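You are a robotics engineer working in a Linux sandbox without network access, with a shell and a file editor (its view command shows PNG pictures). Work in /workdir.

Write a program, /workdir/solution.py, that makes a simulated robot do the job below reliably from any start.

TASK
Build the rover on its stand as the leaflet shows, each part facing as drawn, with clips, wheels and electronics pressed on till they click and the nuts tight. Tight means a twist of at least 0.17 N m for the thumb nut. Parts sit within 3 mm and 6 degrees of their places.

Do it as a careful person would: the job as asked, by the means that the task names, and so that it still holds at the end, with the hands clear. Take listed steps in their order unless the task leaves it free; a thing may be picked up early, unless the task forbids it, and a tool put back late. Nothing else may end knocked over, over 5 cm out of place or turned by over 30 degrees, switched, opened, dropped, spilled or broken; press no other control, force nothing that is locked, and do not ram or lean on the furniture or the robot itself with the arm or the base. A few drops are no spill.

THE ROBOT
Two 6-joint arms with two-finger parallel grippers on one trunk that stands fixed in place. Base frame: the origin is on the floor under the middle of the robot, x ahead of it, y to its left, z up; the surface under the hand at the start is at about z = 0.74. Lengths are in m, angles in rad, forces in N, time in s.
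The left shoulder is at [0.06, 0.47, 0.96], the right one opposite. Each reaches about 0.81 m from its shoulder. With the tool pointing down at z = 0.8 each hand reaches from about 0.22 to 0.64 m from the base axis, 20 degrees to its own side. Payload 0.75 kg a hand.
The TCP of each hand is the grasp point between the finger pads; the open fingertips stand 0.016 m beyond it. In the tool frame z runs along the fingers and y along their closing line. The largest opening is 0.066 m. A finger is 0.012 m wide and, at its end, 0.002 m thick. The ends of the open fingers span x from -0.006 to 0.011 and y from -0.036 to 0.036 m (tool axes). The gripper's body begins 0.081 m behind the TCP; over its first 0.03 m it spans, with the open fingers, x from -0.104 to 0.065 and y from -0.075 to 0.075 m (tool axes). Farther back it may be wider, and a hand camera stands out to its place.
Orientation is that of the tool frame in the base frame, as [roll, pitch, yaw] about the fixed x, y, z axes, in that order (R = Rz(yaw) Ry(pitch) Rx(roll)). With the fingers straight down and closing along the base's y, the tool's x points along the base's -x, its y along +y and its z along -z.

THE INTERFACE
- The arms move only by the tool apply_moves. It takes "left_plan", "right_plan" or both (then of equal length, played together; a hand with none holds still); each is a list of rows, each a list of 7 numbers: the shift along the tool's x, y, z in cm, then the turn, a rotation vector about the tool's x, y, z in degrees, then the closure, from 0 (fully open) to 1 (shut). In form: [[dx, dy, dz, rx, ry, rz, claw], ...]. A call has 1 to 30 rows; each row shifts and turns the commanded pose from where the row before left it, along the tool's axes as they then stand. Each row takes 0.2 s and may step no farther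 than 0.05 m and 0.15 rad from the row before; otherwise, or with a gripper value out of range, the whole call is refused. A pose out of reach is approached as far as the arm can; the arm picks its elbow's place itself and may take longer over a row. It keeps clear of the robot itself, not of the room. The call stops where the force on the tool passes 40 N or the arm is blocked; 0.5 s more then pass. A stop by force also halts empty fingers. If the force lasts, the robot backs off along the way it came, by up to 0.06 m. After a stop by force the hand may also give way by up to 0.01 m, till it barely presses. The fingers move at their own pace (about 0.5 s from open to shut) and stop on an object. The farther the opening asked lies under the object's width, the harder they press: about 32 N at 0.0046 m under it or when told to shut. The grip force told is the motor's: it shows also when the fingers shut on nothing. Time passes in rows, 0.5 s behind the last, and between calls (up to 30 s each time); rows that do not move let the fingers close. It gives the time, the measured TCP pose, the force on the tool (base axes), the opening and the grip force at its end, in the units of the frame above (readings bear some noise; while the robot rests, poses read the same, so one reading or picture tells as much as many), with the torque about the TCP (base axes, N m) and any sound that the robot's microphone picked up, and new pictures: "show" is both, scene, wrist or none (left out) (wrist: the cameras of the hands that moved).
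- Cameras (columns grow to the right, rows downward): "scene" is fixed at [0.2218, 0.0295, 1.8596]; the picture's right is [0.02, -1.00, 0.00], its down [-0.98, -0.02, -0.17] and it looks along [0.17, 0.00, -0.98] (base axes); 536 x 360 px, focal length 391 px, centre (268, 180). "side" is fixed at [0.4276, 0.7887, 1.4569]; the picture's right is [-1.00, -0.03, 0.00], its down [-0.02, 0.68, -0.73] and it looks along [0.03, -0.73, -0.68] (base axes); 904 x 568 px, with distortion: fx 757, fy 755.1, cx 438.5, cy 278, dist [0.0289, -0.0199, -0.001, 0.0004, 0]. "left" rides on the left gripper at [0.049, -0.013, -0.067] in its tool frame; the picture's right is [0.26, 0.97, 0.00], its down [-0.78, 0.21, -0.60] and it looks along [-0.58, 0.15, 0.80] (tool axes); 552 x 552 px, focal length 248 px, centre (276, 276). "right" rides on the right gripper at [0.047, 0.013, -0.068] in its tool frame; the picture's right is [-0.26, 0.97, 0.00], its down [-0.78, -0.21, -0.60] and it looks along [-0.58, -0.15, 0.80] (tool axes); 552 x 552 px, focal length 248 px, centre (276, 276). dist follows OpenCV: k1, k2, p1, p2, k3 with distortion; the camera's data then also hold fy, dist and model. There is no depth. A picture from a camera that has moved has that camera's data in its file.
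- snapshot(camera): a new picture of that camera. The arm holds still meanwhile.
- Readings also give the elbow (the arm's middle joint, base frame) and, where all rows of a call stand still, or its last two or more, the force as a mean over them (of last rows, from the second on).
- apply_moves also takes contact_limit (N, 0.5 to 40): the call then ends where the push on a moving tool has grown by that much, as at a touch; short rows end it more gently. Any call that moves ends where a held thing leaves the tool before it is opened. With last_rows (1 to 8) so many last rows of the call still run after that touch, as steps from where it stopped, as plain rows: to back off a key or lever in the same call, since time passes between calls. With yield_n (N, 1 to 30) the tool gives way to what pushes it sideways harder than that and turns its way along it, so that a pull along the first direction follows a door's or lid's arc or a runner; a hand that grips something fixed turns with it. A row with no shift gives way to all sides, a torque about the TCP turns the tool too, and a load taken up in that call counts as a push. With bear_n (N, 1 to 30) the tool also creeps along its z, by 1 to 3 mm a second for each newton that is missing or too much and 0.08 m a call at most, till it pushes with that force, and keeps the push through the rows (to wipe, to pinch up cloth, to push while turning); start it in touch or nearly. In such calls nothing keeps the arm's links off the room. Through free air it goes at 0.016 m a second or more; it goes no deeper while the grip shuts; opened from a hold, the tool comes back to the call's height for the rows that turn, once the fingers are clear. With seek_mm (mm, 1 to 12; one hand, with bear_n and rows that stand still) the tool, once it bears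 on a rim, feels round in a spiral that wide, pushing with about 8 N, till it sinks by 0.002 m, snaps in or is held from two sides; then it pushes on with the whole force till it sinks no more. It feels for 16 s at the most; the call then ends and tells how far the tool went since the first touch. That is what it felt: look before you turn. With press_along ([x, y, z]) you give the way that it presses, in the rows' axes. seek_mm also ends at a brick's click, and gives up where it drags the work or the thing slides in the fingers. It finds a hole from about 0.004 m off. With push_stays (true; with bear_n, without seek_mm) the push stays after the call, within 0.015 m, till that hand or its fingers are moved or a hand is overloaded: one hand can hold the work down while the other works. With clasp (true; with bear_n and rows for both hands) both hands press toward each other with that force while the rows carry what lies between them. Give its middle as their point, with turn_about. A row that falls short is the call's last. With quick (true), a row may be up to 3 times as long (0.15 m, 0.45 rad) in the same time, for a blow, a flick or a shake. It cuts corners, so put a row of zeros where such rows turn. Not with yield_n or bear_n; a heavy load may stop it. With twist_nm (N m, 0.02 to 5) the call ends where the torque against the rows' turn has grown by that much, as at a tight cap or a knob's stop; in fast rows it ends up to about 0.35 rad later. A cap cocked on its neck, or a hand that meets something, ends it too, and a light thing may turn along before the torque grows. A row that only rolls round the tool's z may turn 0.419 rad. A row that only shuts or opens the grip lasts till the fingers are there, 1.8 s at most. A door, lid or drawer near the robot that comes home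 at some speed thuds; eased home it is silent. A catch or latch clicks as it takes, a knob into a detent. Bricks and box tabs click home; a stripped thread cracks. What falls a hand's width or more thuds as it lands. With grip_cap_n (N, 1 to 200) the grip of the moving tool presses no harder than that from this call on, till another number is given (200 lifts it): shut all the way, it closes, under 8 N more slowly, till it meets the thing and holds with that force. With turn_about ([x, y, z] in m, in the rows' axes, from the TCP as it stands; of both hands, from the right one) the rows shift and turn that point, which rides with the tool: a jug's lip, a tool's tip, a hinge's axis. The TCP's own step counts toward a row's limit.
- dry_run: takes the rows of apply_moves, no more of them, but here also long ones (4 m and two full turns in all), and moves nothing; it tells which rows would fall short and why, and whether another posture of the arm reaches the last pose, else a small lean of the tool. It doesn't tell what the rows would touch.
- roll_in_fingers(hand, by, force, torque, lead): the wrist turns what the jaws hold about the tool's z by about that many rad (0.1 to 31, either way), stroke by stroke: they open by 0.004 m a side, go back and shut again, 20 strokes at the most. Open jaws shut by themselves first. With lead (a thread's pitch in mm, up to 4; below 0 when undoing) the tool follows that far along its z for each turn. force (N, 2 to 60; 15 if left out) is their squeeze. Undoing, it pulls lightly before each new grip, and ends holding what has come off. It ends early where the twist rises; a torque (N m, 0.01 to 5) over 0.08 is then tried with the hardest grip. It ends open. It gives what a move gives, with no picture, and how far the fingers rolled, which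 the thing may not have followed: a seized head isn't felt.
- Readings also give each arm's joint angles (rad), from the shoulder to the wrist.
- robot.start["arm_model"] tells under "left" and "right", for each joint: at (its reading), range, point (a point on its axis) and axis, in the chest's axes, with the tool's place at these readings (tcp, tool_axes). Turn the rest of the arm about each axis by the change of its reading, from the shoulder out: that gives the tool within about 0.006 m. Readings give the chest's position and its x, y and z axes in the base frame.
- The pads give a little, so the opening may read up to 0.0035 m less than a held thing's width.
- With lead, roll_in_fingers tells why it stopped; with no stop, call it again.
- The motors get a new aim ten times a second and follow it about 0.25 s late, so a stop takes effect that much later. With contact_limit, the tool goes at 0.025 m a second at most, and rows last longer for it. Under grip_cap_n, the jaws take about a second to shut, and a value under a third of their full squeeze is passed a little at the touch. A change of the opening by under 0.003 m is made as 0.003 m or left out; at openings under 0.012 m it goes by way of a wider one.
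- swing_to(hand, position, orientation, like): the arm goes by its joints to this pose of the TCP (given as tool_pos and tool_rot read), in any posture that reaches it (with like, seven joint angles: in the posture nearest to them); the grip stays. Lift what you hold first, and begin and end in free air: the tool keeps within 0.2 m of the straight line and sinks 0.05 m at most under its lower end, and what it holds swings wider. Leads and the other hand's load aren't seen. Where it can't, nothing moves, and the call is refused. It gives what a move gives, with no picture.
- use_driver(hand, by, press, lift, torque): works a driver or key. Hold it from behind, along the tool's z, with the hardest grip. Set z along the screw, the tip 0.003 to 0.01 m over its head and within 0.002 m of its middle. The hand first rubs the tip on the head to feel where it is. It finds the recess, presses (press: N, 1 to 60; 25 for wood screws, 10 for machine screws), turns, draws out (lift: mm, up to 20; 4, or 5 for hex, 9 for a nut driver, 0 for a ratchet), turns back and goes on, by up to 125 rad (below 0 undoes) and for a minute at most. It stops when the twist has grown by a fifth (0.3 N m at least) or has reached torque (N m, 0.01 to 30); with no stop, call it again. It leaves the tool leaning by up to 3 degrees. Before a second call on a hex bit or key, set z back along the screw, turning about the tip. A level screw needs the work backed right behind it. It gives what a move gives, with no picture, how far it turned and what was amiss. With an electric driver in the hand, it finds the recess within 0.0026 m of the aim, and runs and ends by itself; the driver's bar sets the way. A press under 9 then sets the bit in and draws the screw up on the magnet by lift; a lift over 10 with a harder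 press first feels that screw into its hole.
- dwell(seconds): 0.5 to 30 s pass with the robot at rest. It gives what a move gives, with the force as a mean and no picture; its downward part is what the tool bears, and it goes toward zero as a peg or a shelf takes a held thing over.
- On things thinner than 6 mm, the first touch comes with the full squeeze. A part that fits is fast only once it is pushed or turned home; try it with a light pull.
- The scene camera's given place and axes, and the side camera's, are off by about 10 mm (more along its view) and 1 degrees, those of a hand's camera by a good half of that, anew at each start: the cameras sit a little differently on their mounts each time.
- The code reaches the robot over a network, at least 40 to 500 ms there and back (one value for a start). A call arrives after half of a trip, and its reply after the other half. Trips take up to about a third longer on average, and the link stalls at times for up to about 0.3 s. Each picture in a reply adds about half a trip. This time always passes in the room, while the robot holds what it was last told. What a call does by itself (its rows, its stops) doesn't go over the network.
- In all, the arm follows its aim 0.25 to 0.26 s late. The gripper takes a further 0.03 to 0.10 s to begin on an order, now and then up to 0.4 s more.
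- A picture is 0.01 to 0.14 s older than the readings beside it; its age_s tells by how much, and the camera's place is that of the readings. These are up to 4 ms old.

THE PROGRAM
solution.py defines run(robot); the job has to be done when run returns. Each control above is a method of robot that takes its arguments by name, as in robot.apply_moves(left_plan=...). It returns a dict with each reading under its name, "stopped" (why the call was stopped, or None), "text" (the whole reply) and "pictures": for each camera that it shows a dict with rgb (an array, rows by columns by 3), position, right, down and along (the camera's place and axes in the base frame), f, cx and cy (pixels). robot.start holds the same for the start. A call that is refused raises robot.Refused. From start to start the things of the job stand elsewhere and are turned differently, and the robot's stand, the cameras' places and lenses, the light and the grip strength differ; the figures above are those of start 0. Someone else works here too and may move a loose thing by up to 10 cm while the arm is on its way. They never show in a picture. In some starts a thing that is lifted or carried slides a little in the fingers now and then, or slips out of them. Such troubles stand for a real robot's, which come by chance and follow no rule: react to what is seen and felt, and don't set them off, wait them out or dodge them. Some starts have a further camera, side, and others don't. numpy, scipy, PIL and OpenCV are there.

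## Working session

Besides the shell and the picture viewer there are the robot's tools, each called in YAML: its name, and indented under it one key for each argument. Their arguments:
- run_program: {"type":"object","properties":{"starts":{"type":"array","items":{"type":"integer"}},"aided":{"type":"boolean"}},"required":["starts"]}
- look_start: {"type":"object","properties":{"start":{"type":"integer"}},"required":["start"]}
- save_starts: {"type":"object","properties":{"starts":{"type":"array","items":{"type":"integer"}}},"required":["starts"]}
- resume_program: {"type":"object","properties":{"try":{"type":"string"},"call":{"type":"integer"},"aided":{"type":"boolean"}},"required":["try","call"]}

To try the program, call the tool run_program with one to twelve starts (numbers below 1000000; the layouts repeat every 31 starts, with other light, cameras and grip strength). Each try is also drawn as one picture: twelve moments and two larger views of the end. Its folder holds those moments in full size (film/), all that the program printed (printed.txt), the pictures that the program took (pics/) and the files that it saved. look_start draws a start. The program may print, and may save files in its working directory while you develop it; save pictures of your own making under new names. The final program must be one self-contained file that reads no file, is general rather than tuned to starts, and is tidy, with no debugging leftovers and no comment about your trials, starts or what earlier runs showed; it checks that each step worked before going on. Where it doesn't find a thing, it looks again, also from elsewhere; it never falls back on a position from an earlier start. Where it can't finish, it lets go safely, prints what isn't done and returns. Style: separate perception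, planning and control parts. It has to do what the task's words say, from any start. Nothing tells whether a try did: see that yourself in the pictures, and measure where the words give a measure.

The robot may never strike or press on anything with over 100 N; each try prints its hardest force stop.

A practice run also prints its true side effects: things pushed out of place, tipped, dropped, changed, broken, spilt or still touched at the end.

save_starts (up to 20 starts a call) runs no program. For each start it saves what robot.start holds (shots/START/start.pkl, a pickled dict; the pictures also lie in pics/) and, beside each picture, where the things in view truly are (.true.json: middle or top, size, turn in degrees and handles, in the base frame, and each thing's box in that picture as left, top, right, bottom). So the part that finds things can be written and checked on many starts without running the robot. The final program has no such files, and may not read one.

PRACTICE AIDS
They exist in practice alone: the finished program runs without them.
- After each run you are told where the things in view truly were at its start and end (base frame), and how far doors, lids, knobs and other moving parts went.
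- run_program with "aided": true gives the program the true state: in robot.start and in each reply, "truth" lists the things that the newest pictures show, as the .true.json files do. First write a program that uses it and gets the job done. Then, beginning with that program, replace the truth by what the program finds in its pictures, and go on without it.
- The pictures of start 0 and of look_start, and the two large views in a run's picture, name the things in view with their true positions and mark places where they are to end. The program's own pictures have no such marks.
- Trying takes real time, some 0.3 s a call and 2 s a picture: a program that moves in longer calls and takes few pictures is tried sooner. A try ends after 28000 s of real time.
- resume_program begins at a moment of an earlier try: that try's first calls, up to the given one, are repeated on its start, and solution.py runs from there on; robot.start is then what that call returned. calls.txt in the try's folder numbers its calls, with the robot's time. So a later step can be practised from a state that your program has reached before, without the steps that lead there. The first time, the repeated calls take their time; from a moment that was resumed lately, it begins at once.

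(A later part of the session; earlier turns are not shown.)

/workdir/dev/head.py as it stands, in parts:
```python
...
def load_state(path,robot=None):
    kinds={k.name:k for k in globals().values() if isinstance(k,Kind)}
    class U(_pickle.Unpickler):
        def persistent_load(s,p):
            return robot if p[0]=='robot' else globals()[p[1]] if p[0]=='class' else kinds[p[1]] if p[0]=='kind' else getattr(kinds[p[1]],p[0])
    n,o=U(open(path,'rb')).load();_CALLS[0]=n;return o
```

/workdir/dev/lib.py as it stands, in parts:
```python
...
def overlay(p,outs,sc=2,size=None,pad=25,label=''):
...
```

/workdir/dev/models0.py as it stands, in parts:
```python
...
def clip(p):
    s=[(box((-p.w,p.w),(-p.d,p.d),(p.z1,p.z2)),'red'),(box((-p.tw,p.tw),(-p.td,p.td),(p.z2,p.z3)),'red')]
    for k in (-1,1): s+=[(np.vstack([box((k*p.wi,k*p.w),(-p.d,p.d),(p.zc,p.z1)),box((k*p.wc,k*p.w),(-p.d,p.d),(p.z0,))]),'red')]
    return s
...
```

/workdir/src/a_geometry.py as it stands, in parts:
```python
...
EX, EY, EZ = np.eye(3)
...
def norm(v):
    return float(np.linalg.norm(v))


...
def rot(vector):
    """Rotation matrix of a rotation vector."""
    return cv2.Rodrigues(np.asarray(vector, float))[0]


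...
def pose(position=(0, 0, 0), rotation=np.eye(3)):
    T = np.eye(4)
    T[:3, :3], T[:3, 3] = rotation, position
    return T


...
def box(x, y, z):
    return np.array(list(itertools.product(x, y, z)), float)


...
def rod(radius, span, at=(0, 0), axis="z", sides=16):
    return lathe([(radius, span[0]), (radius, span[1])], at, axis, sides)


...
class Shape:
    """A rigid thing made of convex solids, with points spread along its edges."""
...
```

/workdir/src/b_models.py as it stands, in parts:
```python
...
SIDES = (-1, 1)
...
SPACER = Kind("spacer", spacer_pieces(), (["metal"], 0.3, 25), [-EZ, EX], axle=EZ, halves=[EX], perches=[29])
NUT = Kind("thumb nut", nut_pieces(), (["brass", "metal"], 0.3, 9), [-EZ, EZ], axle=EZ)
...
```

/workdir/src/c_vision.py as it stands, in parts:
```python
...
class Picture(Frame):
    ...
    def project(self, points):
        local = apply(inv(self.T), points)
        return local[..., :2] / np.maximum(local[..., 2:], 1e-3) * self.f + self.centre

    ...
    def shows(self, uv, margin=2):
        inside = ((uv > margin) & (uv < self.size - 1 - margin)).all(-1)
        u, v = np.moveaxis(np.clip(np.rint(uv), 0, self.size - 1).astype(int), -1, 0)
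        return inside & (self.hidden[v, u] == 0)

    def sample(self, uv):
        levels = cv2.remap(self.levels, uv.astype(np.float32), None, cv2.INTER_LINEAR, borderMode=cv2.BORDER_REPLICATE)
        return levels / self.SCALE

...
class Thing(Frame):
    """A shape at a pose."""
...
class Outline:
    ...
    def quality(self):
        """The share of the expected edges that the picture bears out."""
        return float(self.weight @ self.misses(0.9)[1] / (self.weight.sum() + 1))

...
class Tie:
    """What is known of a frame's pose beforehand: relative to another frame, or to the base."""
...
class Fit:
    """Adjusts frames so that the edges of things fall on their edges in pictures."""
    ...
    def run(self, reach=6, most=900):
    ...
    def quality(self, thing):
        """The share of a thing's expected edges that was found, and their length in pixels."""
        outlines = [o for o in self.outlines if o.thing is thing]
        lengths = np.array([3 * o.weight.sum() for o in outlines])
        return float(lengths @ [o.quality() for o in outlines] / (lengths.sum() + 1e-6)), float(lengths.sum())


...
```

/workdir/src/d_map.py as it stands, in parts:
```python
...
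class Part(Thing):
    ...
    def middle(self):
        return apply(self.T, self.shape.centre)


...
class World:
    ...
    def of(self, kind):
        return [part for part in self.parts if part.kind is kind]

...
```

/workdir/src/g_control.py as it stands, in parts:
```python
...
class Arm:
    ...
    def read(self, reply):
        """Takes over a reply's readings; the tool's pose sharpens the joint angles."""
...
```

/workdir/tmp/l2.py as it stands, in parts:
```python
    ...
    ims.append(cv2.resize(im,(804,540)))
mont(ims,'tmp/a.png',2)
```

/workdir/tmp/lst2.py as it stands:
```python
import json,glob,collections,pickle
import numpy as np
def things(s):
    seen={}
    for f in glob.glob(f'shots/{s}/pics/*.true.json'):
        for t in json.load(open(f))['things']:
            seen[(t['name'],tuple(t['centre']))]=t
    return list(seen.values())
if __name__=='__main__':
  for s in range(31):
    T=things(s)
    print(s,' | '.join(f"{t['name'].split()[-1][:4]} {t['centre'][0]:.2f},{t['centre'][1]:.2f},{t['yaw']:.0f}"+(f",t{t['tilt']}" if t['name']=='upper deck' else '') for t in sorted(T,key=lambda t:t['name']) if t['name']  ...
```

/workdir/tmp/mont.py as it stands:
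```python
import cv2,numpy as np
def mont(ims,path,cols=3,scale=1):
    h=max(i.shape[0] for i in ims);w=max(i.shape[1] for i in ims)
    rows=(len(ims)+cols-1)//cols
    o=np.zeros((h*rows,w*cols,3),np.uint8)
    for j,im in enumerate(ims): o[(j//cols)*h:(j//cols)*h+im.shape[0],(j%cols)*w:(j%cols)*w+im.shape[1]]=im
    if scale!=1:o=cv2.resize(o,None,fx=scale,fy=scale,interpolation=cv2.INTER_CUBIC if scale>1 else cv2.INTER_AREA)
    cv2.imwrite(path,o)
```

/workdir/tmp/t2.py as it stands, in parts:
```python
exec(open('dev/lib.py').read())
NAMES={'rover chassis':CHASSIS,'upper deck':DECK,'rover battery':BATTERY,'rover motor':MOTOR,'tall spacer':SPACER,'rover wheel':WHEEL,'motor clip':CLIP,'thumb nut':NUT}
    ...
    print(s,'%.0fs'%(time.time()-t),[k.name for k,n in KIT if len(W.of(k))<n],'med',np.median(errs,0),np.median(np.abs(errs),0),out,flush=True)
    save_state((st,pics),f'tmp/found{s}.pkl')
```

```bash
cd /workdir && cat > tmp/t3.py <<'E'
exec(open('dev/lib.py').read())
name=sys.argv[1];ims=[]
for s in map(int,sys.argv[2:]):
    st,pics=load_state(f'tmp/found{s}.pkl');W=st.world
    for th in truth(s):
        if name not in th['name']: continue
        c=np.array(th['centre'])*1000
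        k={'spacer':SPACER,'nut':NUT}[name]
        e=min([norm(p.middle()-c) for p in W.of(k)] or [999])
        if e<13: continue
        vs=[p for p in pics if p.shows(p.project(c),15)]
        vs.sort(key=lambda p:norm(p.T[:3,3]-c))
        for p in (vs+vs[-1:]*5)[:5]:
            u=p.project(c);im=cv2.getRectSubPix(p.rgb,(80,80),tuple(map(float,u)))[...,::-1]
            im=cv2.resize(im,None,fx=2,fy=2,interpolation=cv2.INTER_CUBIC);cv2.putText(im,f"{s} t{th['tilt']} {c[2]:.0f}",(3,14),0,0.5,(0,0,255),1);ims.append(im)
mont(ims,'tmp/a.png',10)
E
rm -f tmp/a.png; python3 tmp/t3.py spacer 0 1 2 6 8 9 17 26; grep -h "spacer" tmp/find0.txt tmp/find2.txt
```

```text
[36 0s cpu27] examine spacer [ 492.37 -215.36  765.  ] 4 [0.22 0.22 0.18]
[36 0s cpu27] examine spacer [408.14 346.71 765.  ] 5 [0.5  0.45 0.14]
[36 0s cpu27] examine spacer [387.72 207.95 765.  ] 3 [0.55 0.23 0.13]
[36 0s cpu28] examine spacer [542.57 223.13 765.  ] 4 [0.51 0.26 0.16]
[36 0s cpu28] examine spacer [366.19 377.26 765.  ] 5 [0.13 0.11 0.11]
[36 0s cpu28] examine spacer [572.53 -95.68 765.  ] 4 [0.17 0.16 0.15]
[36 0s cpu29] examine spacer [ 518.12 -105.56  765.  ] 5 [0.21 0.15 0.12]
[36 0s cpu29] examine spacer [ 491.59 -263.61  765.  ] 5 [0.2  0.15 0.12]
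[36 0s cpu30] examine spacer [555.8  383.75 765.  ] 5 [0.21 0.18 0.19]
[36 0s cpu30] examine spacer [738.62 357.64 765.  ] 5 [0.2  0.17 0.17]
[36 0s cpu30] examine spacer [ 603.11 -115.49  765.  ] 4 [0.23 0.14 0.22]
[36 0s cpu31] examine spacer [ 387.58 -295.    765.  ] 5 [0.15 0.11 0.1 ]
[36 0s cpu31] found spacer 0.55 [382.5  205.77 761.6 ]
[36 0s cpu31] found spacer 0.51 [540.68 222.23 760.03]
[36 0s cpu31] found spacer 0.5 [405.55 346.33 760.82]
[38 0s cpu91] examine spacer [512.03 310.12 765.  ] 5 [0.23 0.16 0.11]
[38 0s cpu91] examine spacer [424.52 -44.24 765.  ] 5 [0.6  0.54 0.2 ]
[38 0s cpu92] examine spacer [350.07 247.47 765.  ] 5 [0.57 0.29 0.33]
[38 0s cpu92] examine spacer [ 382.87 -340.32  765.  ] 5 [0.15 0.09 0.12]
[38 0s cpu92] examine spacer [ 492.   -359.41  765.  ] 5 [0.22 0.2  0.14]
[38 0s cpu93] examine spacer [ 438.51 -352.62  765.  ] 5 [0.19 0.15 0.15]
[38 0s cpu93] examine spacer [ 506.98 -289.94  765.  ] 5 [0.17 0.16 0.16]
[38 0s cpu93] examine spacer [ 576.89 -306.65  765.  ] 4 [0.19 0.2  0.12]
[38 0s cpu94] examine spacer [511.34 272.11 765.  ] 5 [0.21 0.22 0.09]
[38 0s cpu94] examine spacer [ 734.86 -155.8   765.  ] 3 [0.22 0.22 0.21]
[38 0s cpu94] examine spacer [ 490.96 -397.41  765.  ] 5 [0.16 0.14 0.13]
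[38 0s cpu95] examine spacer [ 378.97 -389.14  765.  ] 3 [0.18 0.16 0.12]
[38 0s cpu95] found spacer 0.6 [424.2  -44.57 760.82]
[38 0s cpu95] found spacer 0.57 [350.61 249.24 760.5 ]
```

View /workdir/tmp/a.png

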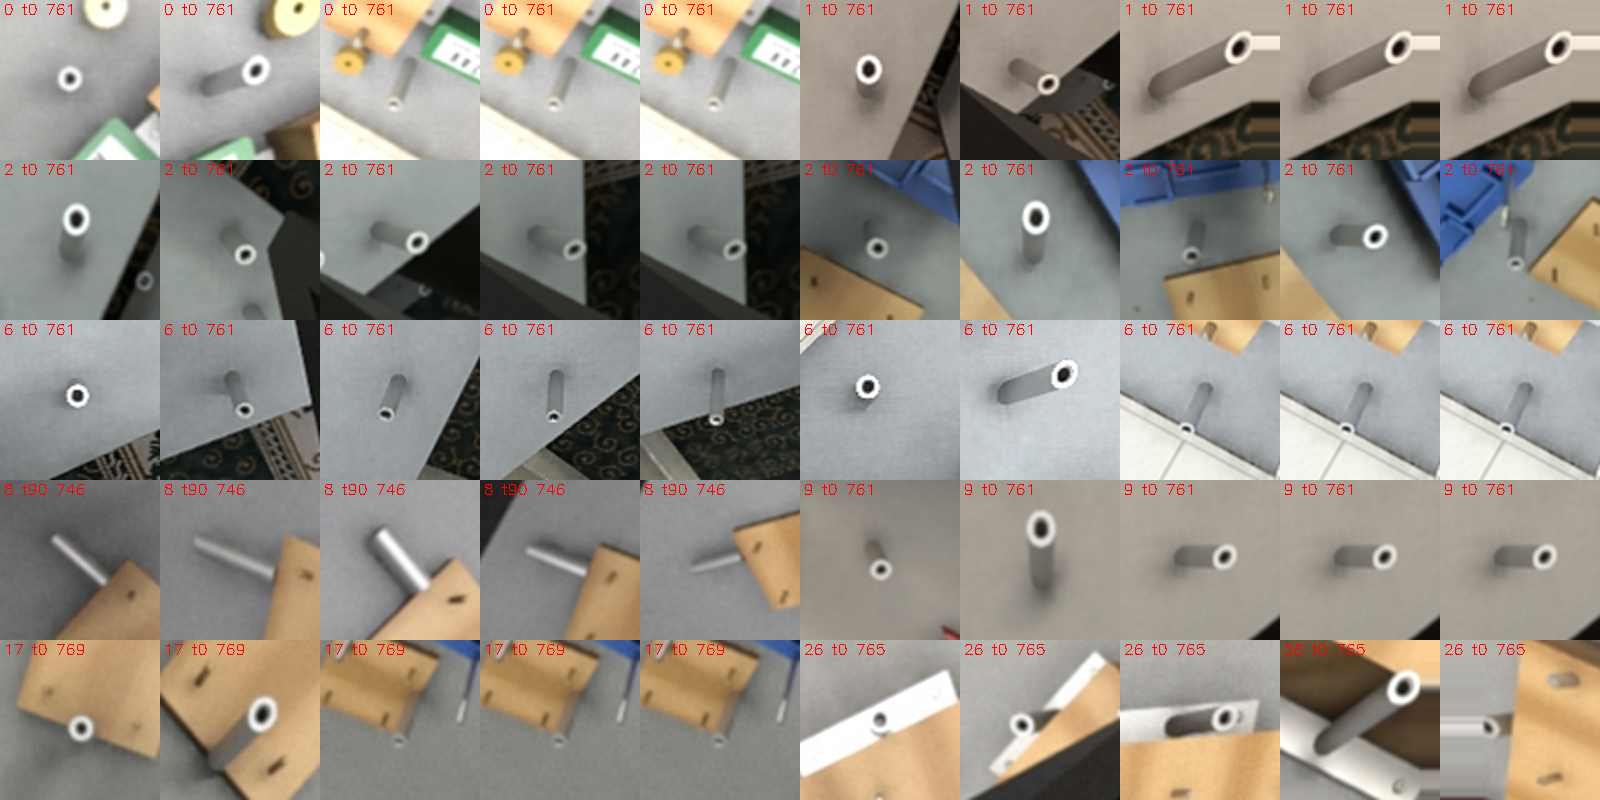

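```bash
cd /workdir && cat > tmp/t4.py <<'E'
exec(open('dev/lib.py').read())
# ortho mosaic of the table from survey pictures
s=int(sys.argv[1]);z=float(sys.argv[2])
st,pics=load_state(f'tmp/found{s}.pkl');W=st.world
sc=1.2
X,Y=np.meshgrid(np.arange(900,150,-1/sc),np.arange(650,-650,-1/sc),indexing='ij')
P=np.stack([X,Y,0*X+z],-1);best=np.full(X.shape,1e9);out=np.zeros(X.shape+(3,),np.uint8)
for p in pics:
    uv=p.project(P);d=np.linalg.norm(P[...,:2]-p.T[:2,3],axis=-1)
    ok=p.shows(uv)&(d<best);im=(np.clip(p.sample(uv)*150,0,255)).astype(np.uint8)
    out[ok]=im[ok];best[ok]=d[ok]
cv2.imwrite('tmp/a.png',out[...,::-1])
E
rm -f tmp/a.png; python3 tmp/t4.py 6 748
```

```text
(no output)
```

View /workdir/tmp/a.png

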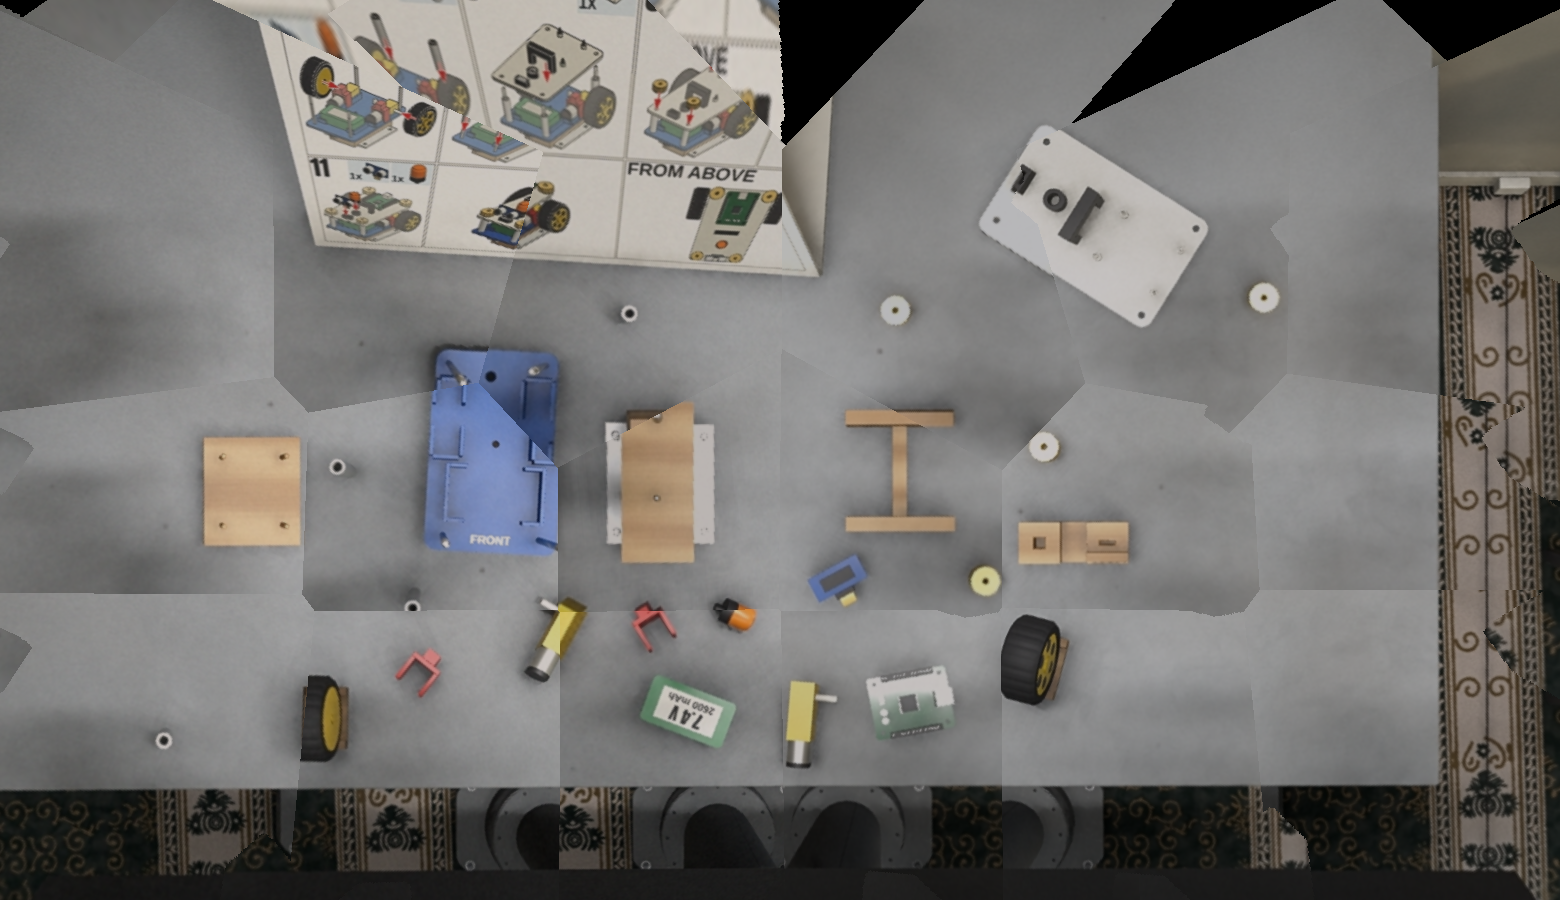

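```bash
cd /workdir && for s in 0 1 2 8 9 12 17 19 26; do python3 tmp/t4.py $s 748; cp tmp/a.png tmp/m$s.png; done; rm tmp/a.png; python3 -c "
import sys;sys.path.insert(0,'tmp')
from mont import *
mont([cv2.imread(f'tmp/m{s}.png')[100:850,100:1460] for s in (0,1,2,8,9,12,17,19,26)],'tmp/a.png',3,0.48)"
```

```text
(no output)
```

View /workdir/tmp/a.png

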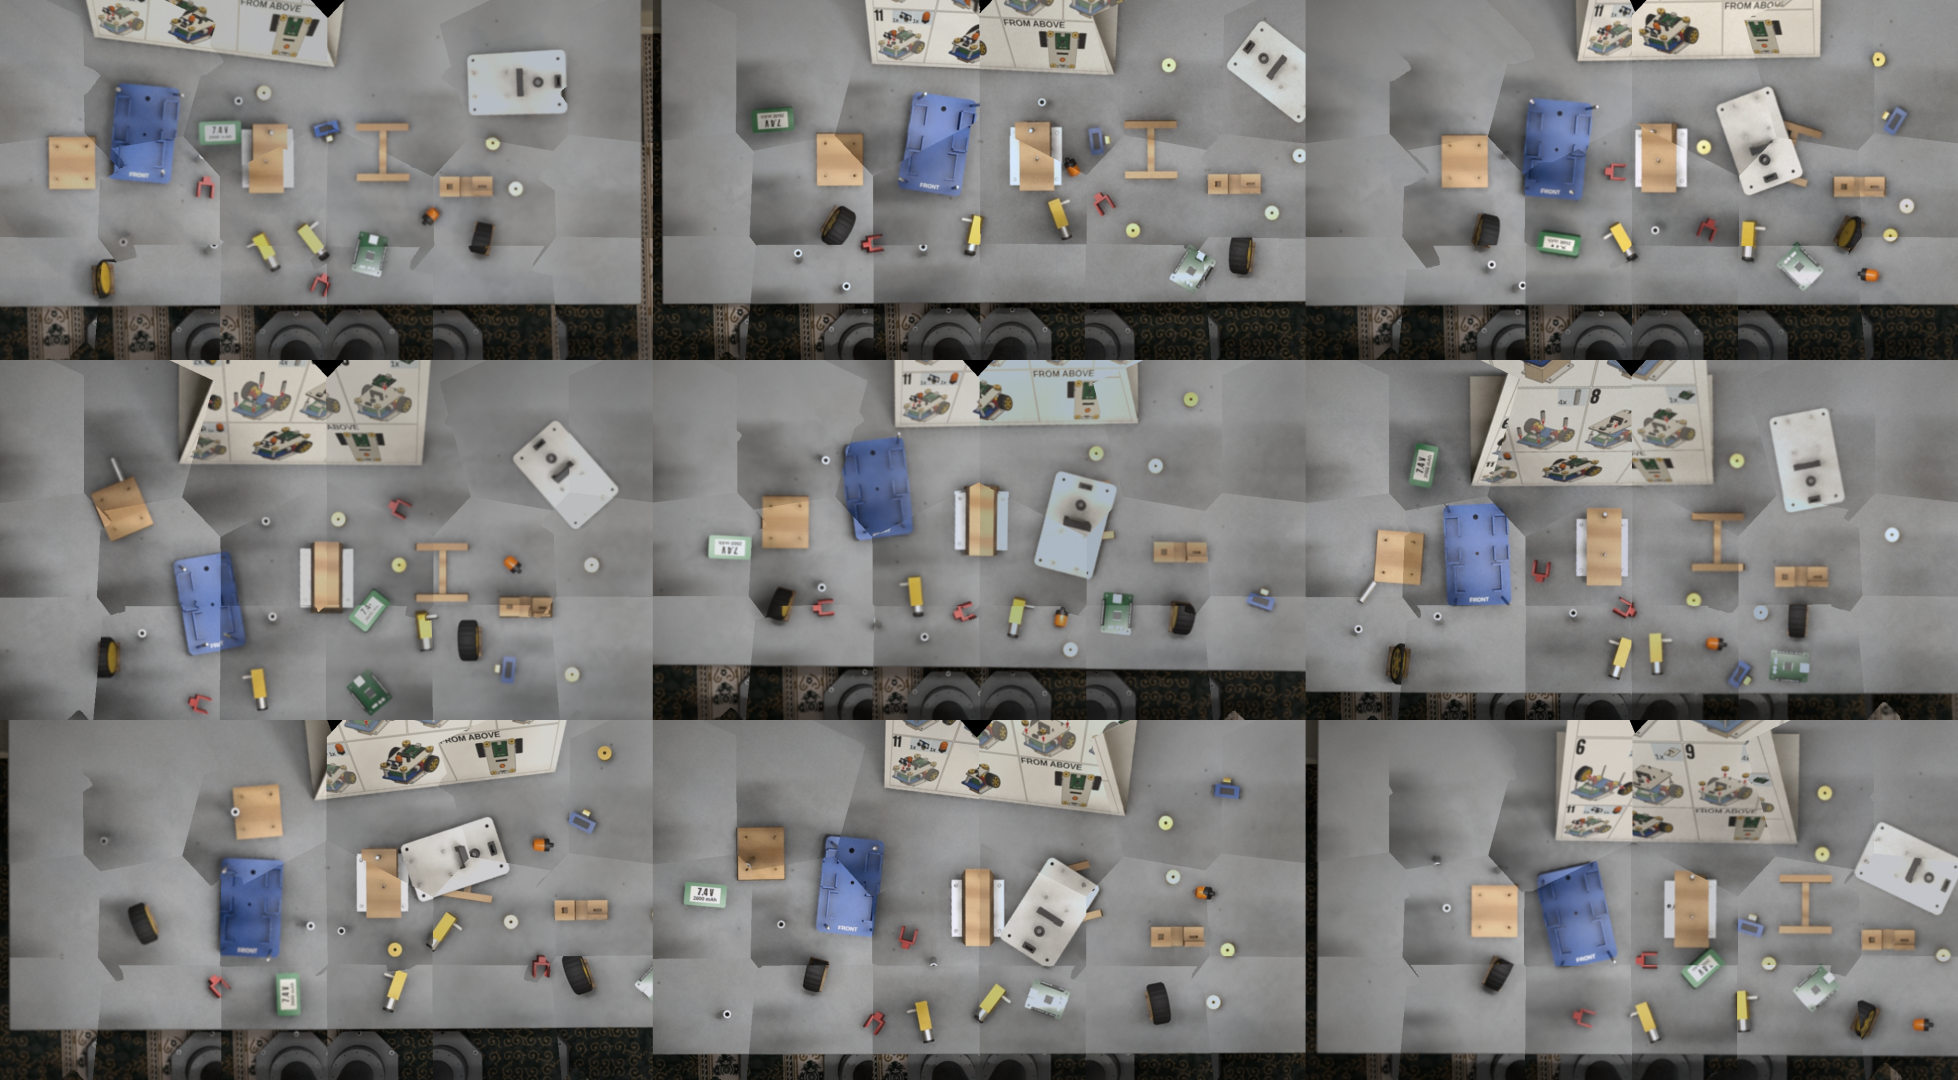

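```bash
cd /workdir && cat > tmp/t5.py <<'E'
exec(open('dev/lib.py').read())
st,pics=load_state(f'tmp/found{sys.argv[1]}.pkl');W=st.world;ims=[]
for c,R in eval(sys.argv[2]):
    c=np.array(c,float)
    vs=[p for p in pics if p.shows(p.project(c),25)]
    vs.sort(key=lambda p:norm(p.T[:3,3]-c))
    for p in (vs+vs[-1:]*5)[:5]:
        u=p.project(c);n=int(2*R*p.f/((c-p.T[:3,3])@p.T[:3,2]));im=cv2.getRectSubPix(p.rgb,(n,n),tuple(map(float,u)))[...,::-1]
        ims.append(cv2.resize(im,(340,340),interpolation=cv2.INTER_CUBIC))
mont(ims,'tmp/a.png',5)
E
rm -f tmp/a.png; python3 tmp/t5.py 6 "[((490,440,748),80),((508,-100,748),85),((448,-245,750),65),((300,378,760),55)]"; sed -n 1,108p dev/shapefit.py | head -70; cat tmp/f3.py
```

```text
import sys,pickle,json,os,time
sys.path[:0]=['src','tmp','dev']
from models0 import *
import models0
exec(open('src/c_vision.py').read())
from mont import mont
np.set_printoptions(precision=2,suppress=True,linewidth=200)
log=pickle.load(open('runs/008_start23/log.pkl','rb'))
MASK={}
for h in ('left','right'):
    st=np.array([r['pictures'][h]['rgb'].max(-1) for n,hh,r in log if hh==h])
    MASK[h]=cv2.dilate((np.percentile(st,70,axis=0)<90).astype('u1'),np.ones((7,7)))
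def pic(i):
    n,h,r=log[i];p=Picture(r['pictures'][h]);p.hidden=MASK[h];p.T0=p.T.copy();p.i=i;p.hand=h;return p
def overlay(p,outs,sc=2,size=None,pad=25):
    uv=np.vstack([p.project(o.points()) for o in outs]+[np.zeros((0,2))])
    if not len(uv): uv=np.array([[200,200],[300,300.]])
    c=(uv.min(0)+uv.max(0))/2;half=np.ptp(uv,axis=0).max()/2+pad
    if size: sc=size/(2*half)
    M=np.array([[sc,0,-(c[0]-half)*sc],[0,sc,-(c[1]-half)*sc]])
    im=cv2.warpAffine(p.rgb[...,::-1].copy(),M,(int(2*half*sc+.5),)*2,flags=cv2.INTER_CUBIC)
    for o in outs:
        if not len(o.index):continue
        t=o.misses(0.9)[1]
        for q,tt in zip(p.project(o.points())@M[:,:2].T+M[:,2],t):
            cv2.circle(im,tuple((q*16).astype(int)),10,(0,255,0) if tt>0.3 else (0,0,255),-1,cv2.LINE_AA,4)
    cv2.putText(im,'%s %s'%(getattr(p,'i',''),' '.join('%.2f'%o.quality() for o in outs[:4])),(5,20),0,0.6,(0,255,255),2)
    return im
def coarse(p,th,rng=36,yaws=(0,),scales=(0,)):
    """turn camera so that the outline matches best"""
    best=None;T0=p.T.copy();c=apply(th.T,th.shape.centre)
    gx=cv2.Sobel(p.colour,-1,1,0)/8;gy=cv2.Sobel(p.colour,-1,0,1)/8
    ch=[]
    for a in np.arange(8)*np.pi/8:
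        g=np.sqrt(((gx*np.cos(a)+gy*np.sin(a))**2).mean(-1));g2=np.sqrt(((gx*np.sin(a)-gy*np.cos(a))**2).mean(-1))
        e=np.maximum(g-g2,0);e=e/(e+0.03)*(p.hidden==0);ch.append(cv2.GaussianBlur(e.astype('f4'),(0,0),1.5))
    ch=np.pad(np.array(ch),((0,0),(rng+2,)*2,(rng+2,)*2))
    for yw in yaws:
      for s in scales:
        p.T=pose([0,0,s])@spin([0,0,yw*DEG],c)@T0
        o=Outline(p,th,most=200);uv=np.rint(p.project(o.points())).astype(int)
        k=np.rint(np.arctan2(o.normal[:,1],o.normal[:,0])/np.pi*8).astype(int)%8
        S=sum(w*ch[kk,v+2:v+2*rng+3,u+2:u+2*rng+3] for (u,v),kk,w in zip(uv,k,o.weight))/(o.weight.sum()+1)
        if np.ndim(S)==0: continue
        v,u=np.unravel_index(S.argmax(),S.shape)
        if best is None or S.max()>best[0]:
            c0=p.project(c);a=p.rays(c0);b=p.rays(c0+[u-rng,v-rng])
            best=(S.max(),pose(p.T[:3,3],turn_onto(b,a)@p.T[:3,:3]))
    p.T=best[1];return best[0]
def build(name,par): return getattr(models0,name)(NS(**par))
def shapefit(name,par,T,pics,fixed=(),reaches=(4,3,2,2,2),prior=3.0,spacing=1.5,camsig=(15,5*DEG),extra=()):
    names=[k for k in par if k not in fixed];p0=dict(par)
    for reach in reaches:
        sh=Shape(build(name,par),spacing);th=Thing(sh,T)
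        D=[]
        for k in names:
            q=dict(par);q[k]+=1e-3
            dV=(np.vstack([c for c,m in build(name,q)])-sh.corners)/1e-3
            D.append((dV[sh.ends[:,0]]*(1-sh.share)+dV[sh.ends[:,1]]*sh.share)@T[:3,:3].T)
        D=np.array(D);n=len(names)
        outs=[Outline(p,th,extra,most=1500) for p in pics]
        for o in outs:o.search(reach)
        for sp in (0.6,0.45,0.3):
            H=np.eye(n)/prior**2;b=np.array([p0[k]-par[k] for k in names])/prior**2;back=[]
            for p,o in zip(pics,outs):
                Tc=p.T;p.T=p.T0;tie=Tie(p,*camsig);p.T=Tc
                F=Fit([(p,th)],[tie]);s=max(0.6,sp*reach)
                A,r=F.rows(o,s);A2,r2=F.tie_rows(tie)
                m,t=o.misses(s);w=np.sqrt(t*o.weight)/(1.3*s)
                B=np.einsum('kni,ni->nk',D[:,o.index],o.pull())*w[:,None]
exec(open('dev/shapefit.py').read())
xr=np.load('dev/cal_right.npy')
pics={i:pic(i) for i in range(46,52)}
for p in pics.values(): p.T=p.T0=calcam(xr,p.i)
def tri(obs):
    rs=[(pics[i].T[:3,3],pics[i].rays(np.array([u-552*((i-46)%3),v-552*((i-46)//3)]))) for i,u,v in obs]
    A=sum(np.eye(3)-np.outer(d,d) for p,d in rs);b=sum((np.eye(3)-np.outer(d,d))@p for p,d in rs);x=np.linalg.solve(A,b)
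    return x,[round(norm(np.cross(x-p,d)),1) for p,d in rs]
print('rearL',tri([(46,213,121),(48,1362,349),(49,248,862)]))
print('rearR',tri([(46,334,141),(47,677,179),(48,1287,324),(49,198,856),(50,853,868)]))
print('frontL',tri([(46,211,320),(47,879,331),(51,1331,877)]))
print('frontR',tri([(46,287,327),(48,1382,130),(49,276,747),(50,690,774)]))
print('plate rearR',tri([(46,346,157),(47,735,133),(48,1283,268),(49,181,804)]))
print('plate frontR',tri([(46,307,289),(48,1339,123),(49,228,698),(50,787,657)]))
print('plate rearL',tri([(46,193,131),(51,1379,657)]))
print('plate frontL',tri([(46,197,276),(51,1266,774)]))
print('small',tri([(46,256,277),(47,821,290),(48,1380,270),(49,275,830),(50,790,800),(51,1349,826)]))
print('big',tri([(46,271,165),(48,1331,342),(49,235,864),(50,871,850)]))
```

View /workdir/tmp/a.png

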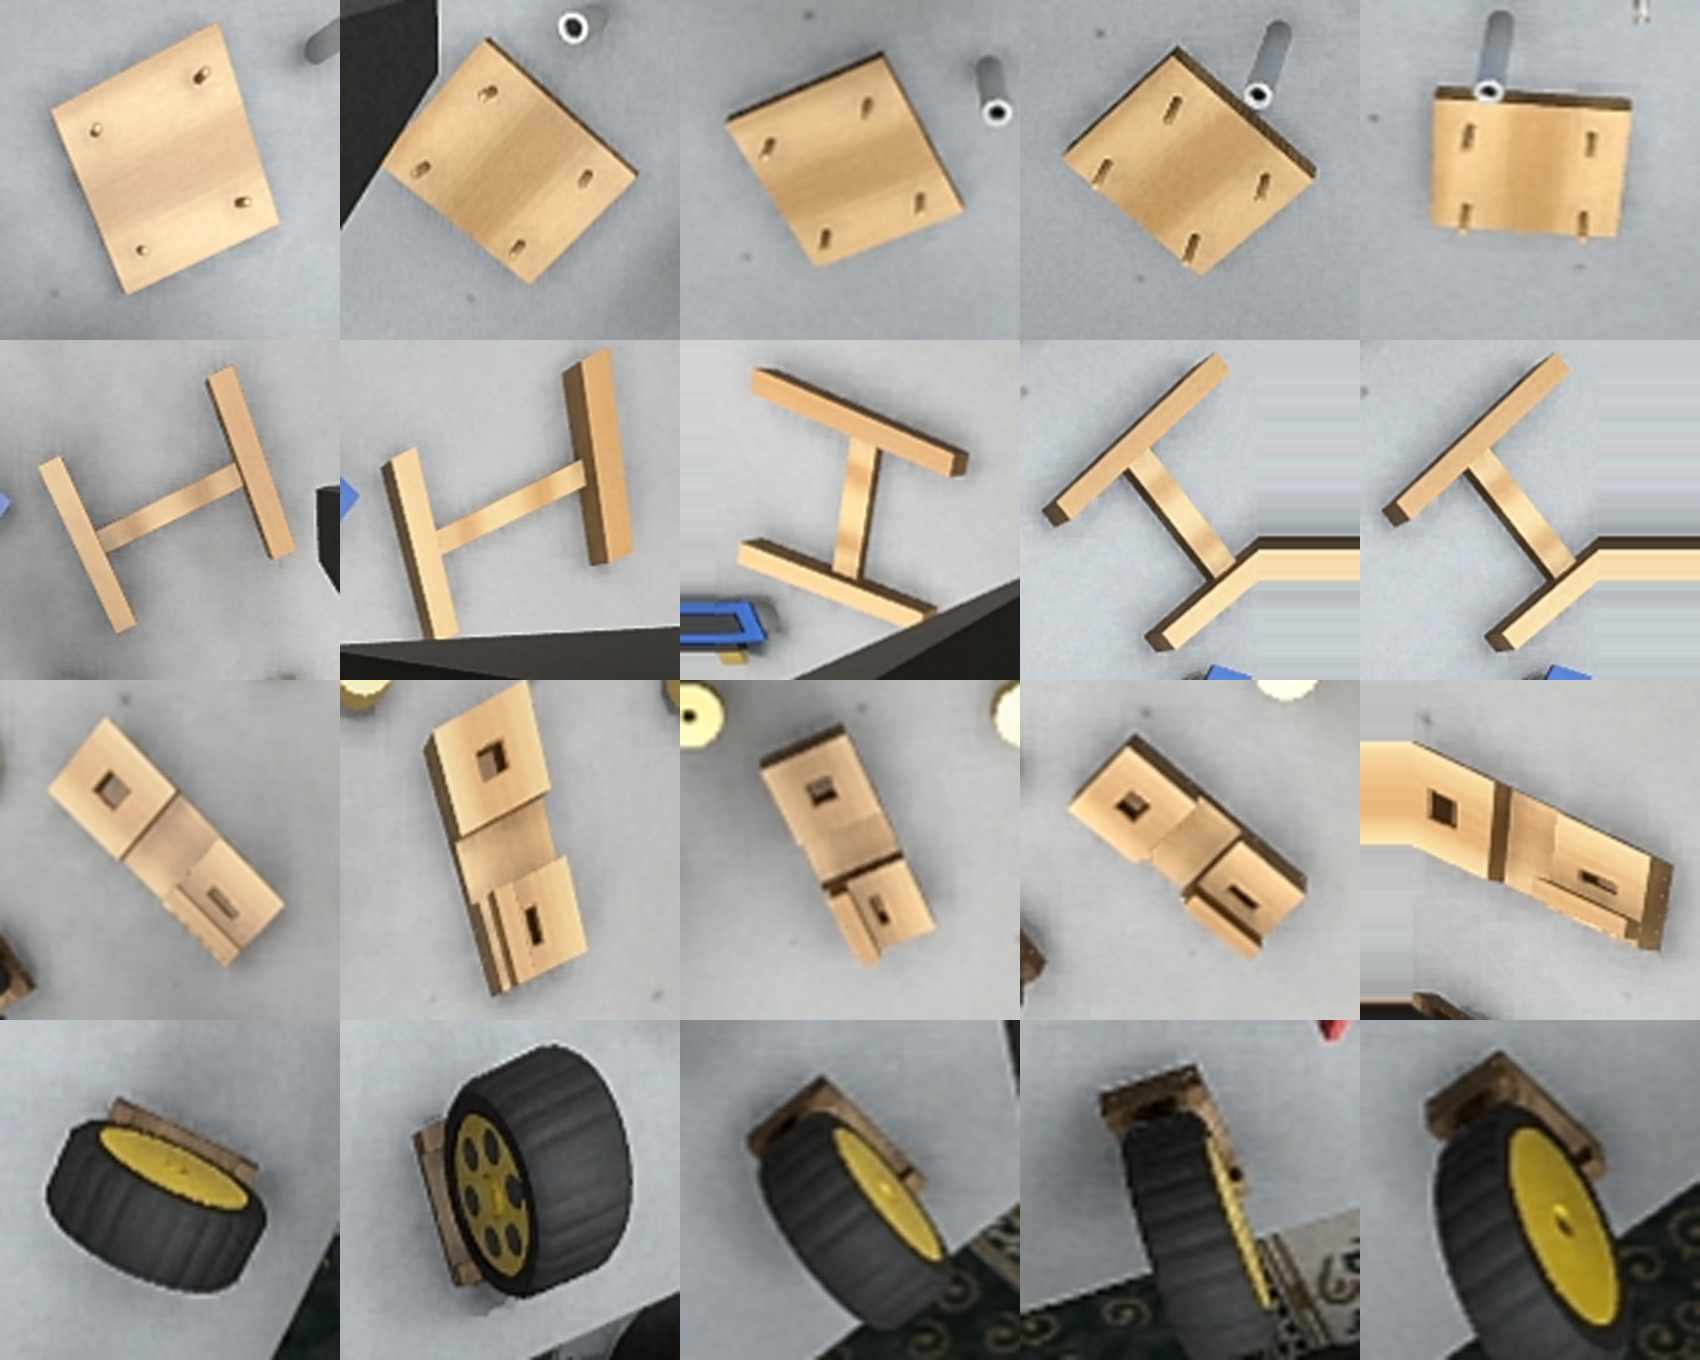

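```bash
cd /workdir && cat > tmp/t6.py <<'E'
exec(open('dev/lib.py').read())
from types import SimpleNamespace as NS
def plate(p): return [(box((-p.a,p.a),(-p.b,p.b),(0,p.h)),'wood')]+[(rod(p.r,(p.h,p.t),(p.x*i,p.y*j),sides=8),'wood') for i in SIDES for j in SIDES]
def rest(p): return [(box((-p.a,p.a),(k*p.b0,k*p.b1),(0,p.h)),'wood') for k in SIDES]+[(box((-p.c,p.c),(-p.b0,p.b0),(0,p.g)),'wood')]
def block(p): return [(box((p.x0,p.x1),(-p.b,p.b),(0,p.h)),'wood'),(box((p.x1,p.x2),(-p.b,p.b),(0,p.g)),'wood'),(box((p.x2,p.x3),(-p.b,p.b),(0,p.h)),'wood'),(box((p.x2,p.x3),(p.l0,p.l1),(p.h,p.t)),'wood')]
st,pics=load_state('tmp/found6.pkl');W=st.world;ims=[]
for f,par,c in ((plate,dict(a=40,b=45,h=8,r=2,t=20,x=26,y=28),(490,440)),(rest,dict(a=45,b0=38,b1=50,h=12,c=6,g=6),(508,-100)),(block,dict(x0=-46,x1=-11,x2=11,x3=46,b=17,h=10,g=6,l0=-15,l1=-9,t=16),(448,-245))):
    T=pose((*c,740),rot(-np.pi/2*EZ));vs=sorted([p for p in pics if p.shows(p.project(T[:3,3]),25)],key=lambda p:norm(p.T[:3,3]-T[:3,3]))[:6]
    def ev(par,T,reach=2):
        th=Thing(Shape(f(NS(**par))),T);fit=Fit([(p,th) for p in vs],[Tie(th,(5,5,0.05),(0.001,0.001,0.1))]).run(reach,300);return fit.quality(th)[0],th.T,fit
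    q,T,_=ev(par,T,8)
    for step in (2,1,1,0.5):
        for k in par:
            for d in (step,-step):
                p2={**par,k:par[k]+d};q2,T2,_=ev(p2,T)
                if q2>q: q,T,par=q2,T2,p2;break
    print(f.__name__,par,q);fit=ev(par,T)[2]
    ims+=[overlay(o.picture,[o],size=340) for o in fit.outlines[:5]]+[np.zeros((340,340,3),'u1')]*(5-len(fit.outlines[:5]))
mont(ims,'tmp/a.png',5)
E
rm -f tmp/a.png; python3 tmp/t6.py
```

```text
Traceback (most recent call last):
  File "/workdir/tmp/t6.py", line 15, in <module>
    p2={**par,k:par[k]+d};q2,T2,_=ev(p2,T)
                                  ~~^^^^^^
  File "/workdir/tmp/t6.py", line 10, in ev
    th=Thing(Shape(f(NS(**par))),T);fit=Fit([(p,th) for p in vs],[Tie(th,(5,5,0.05),(0.001,0.001,0.1))]).run(reach,300);return fit.quality(th)[0],th.T,fit
             ~~~~~^^^^^^^^^^^^^^
  File "/workdir/src/a_geometry.py", line 155, in __init__
    self.pieces, self.solids = pieces, [Solid(corners, material) for corners, material in pieces]
                                        ~~~~~^^^^^^^^^^^^^^^^^^^
  File "/workdir/src/a_geometry.py", line 138, in __init__
    hull = ConvexHull(corners)
  File "scipy/spatial/_qhull.pyx", line 2492, in scipy.spatial._qhull.ConvexHull.__init__
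  File "scipy/spatial/_qhull.pyx", line 356, in scipy.spatial._qhull._Qhull.__init__
scipy.spatial._qhull.QhullError: QH6013 qhull input error: input is less than 3-dimensional since all points have the same x coordinate  -26

While executing:  | qhull i Qt
Options selected for Qhull 2020.2.r 2020/08/31:
  run-id 1605497108  incidence  Qtriangulate  _pre-merge  _zero-centrum
  _max-width 12  Error-roundoff 3.9e-14  _one-merge 2.7e-13
  _near-inside 1.4e-12  Visible-distance 7.8e-14  U-max-coplanar 7.8e-14
  Width-outside 1.6e-13  _wide-facet 4.7e-13  _maxoutside 3.1e-13
```

View /workdir/tmp/a.png

```text
The path /workdir/tmp/a.png does not exist. Please provide a valid path.
```

```bash
cd /workdir && sed -i 's/for k in par:/for k in [k for k in par if k!="r"]:/' tmp/t6.py && python3 tmp/t6.py
```

```text
plate {'a': 40, 'b': 45, 'h': 8.5, 'r': 2, 't': 15.5, 'x': 25, 'y': 28} 0.8037670665902582
rest {'a': 45, 'b0': 38, 'b1': 50, 'h': 12, 'c': 6, 'g': 4.5} 0.8442323596949762
block {'x0': -43, 'x1': -9, 'x2': 13, 'x3': 47, 'b': 17, 'h': 12.5, 'g': 6, 'l0': -14, 'l1': -7.5, 't': 18.5} 0.7811229588323022
```

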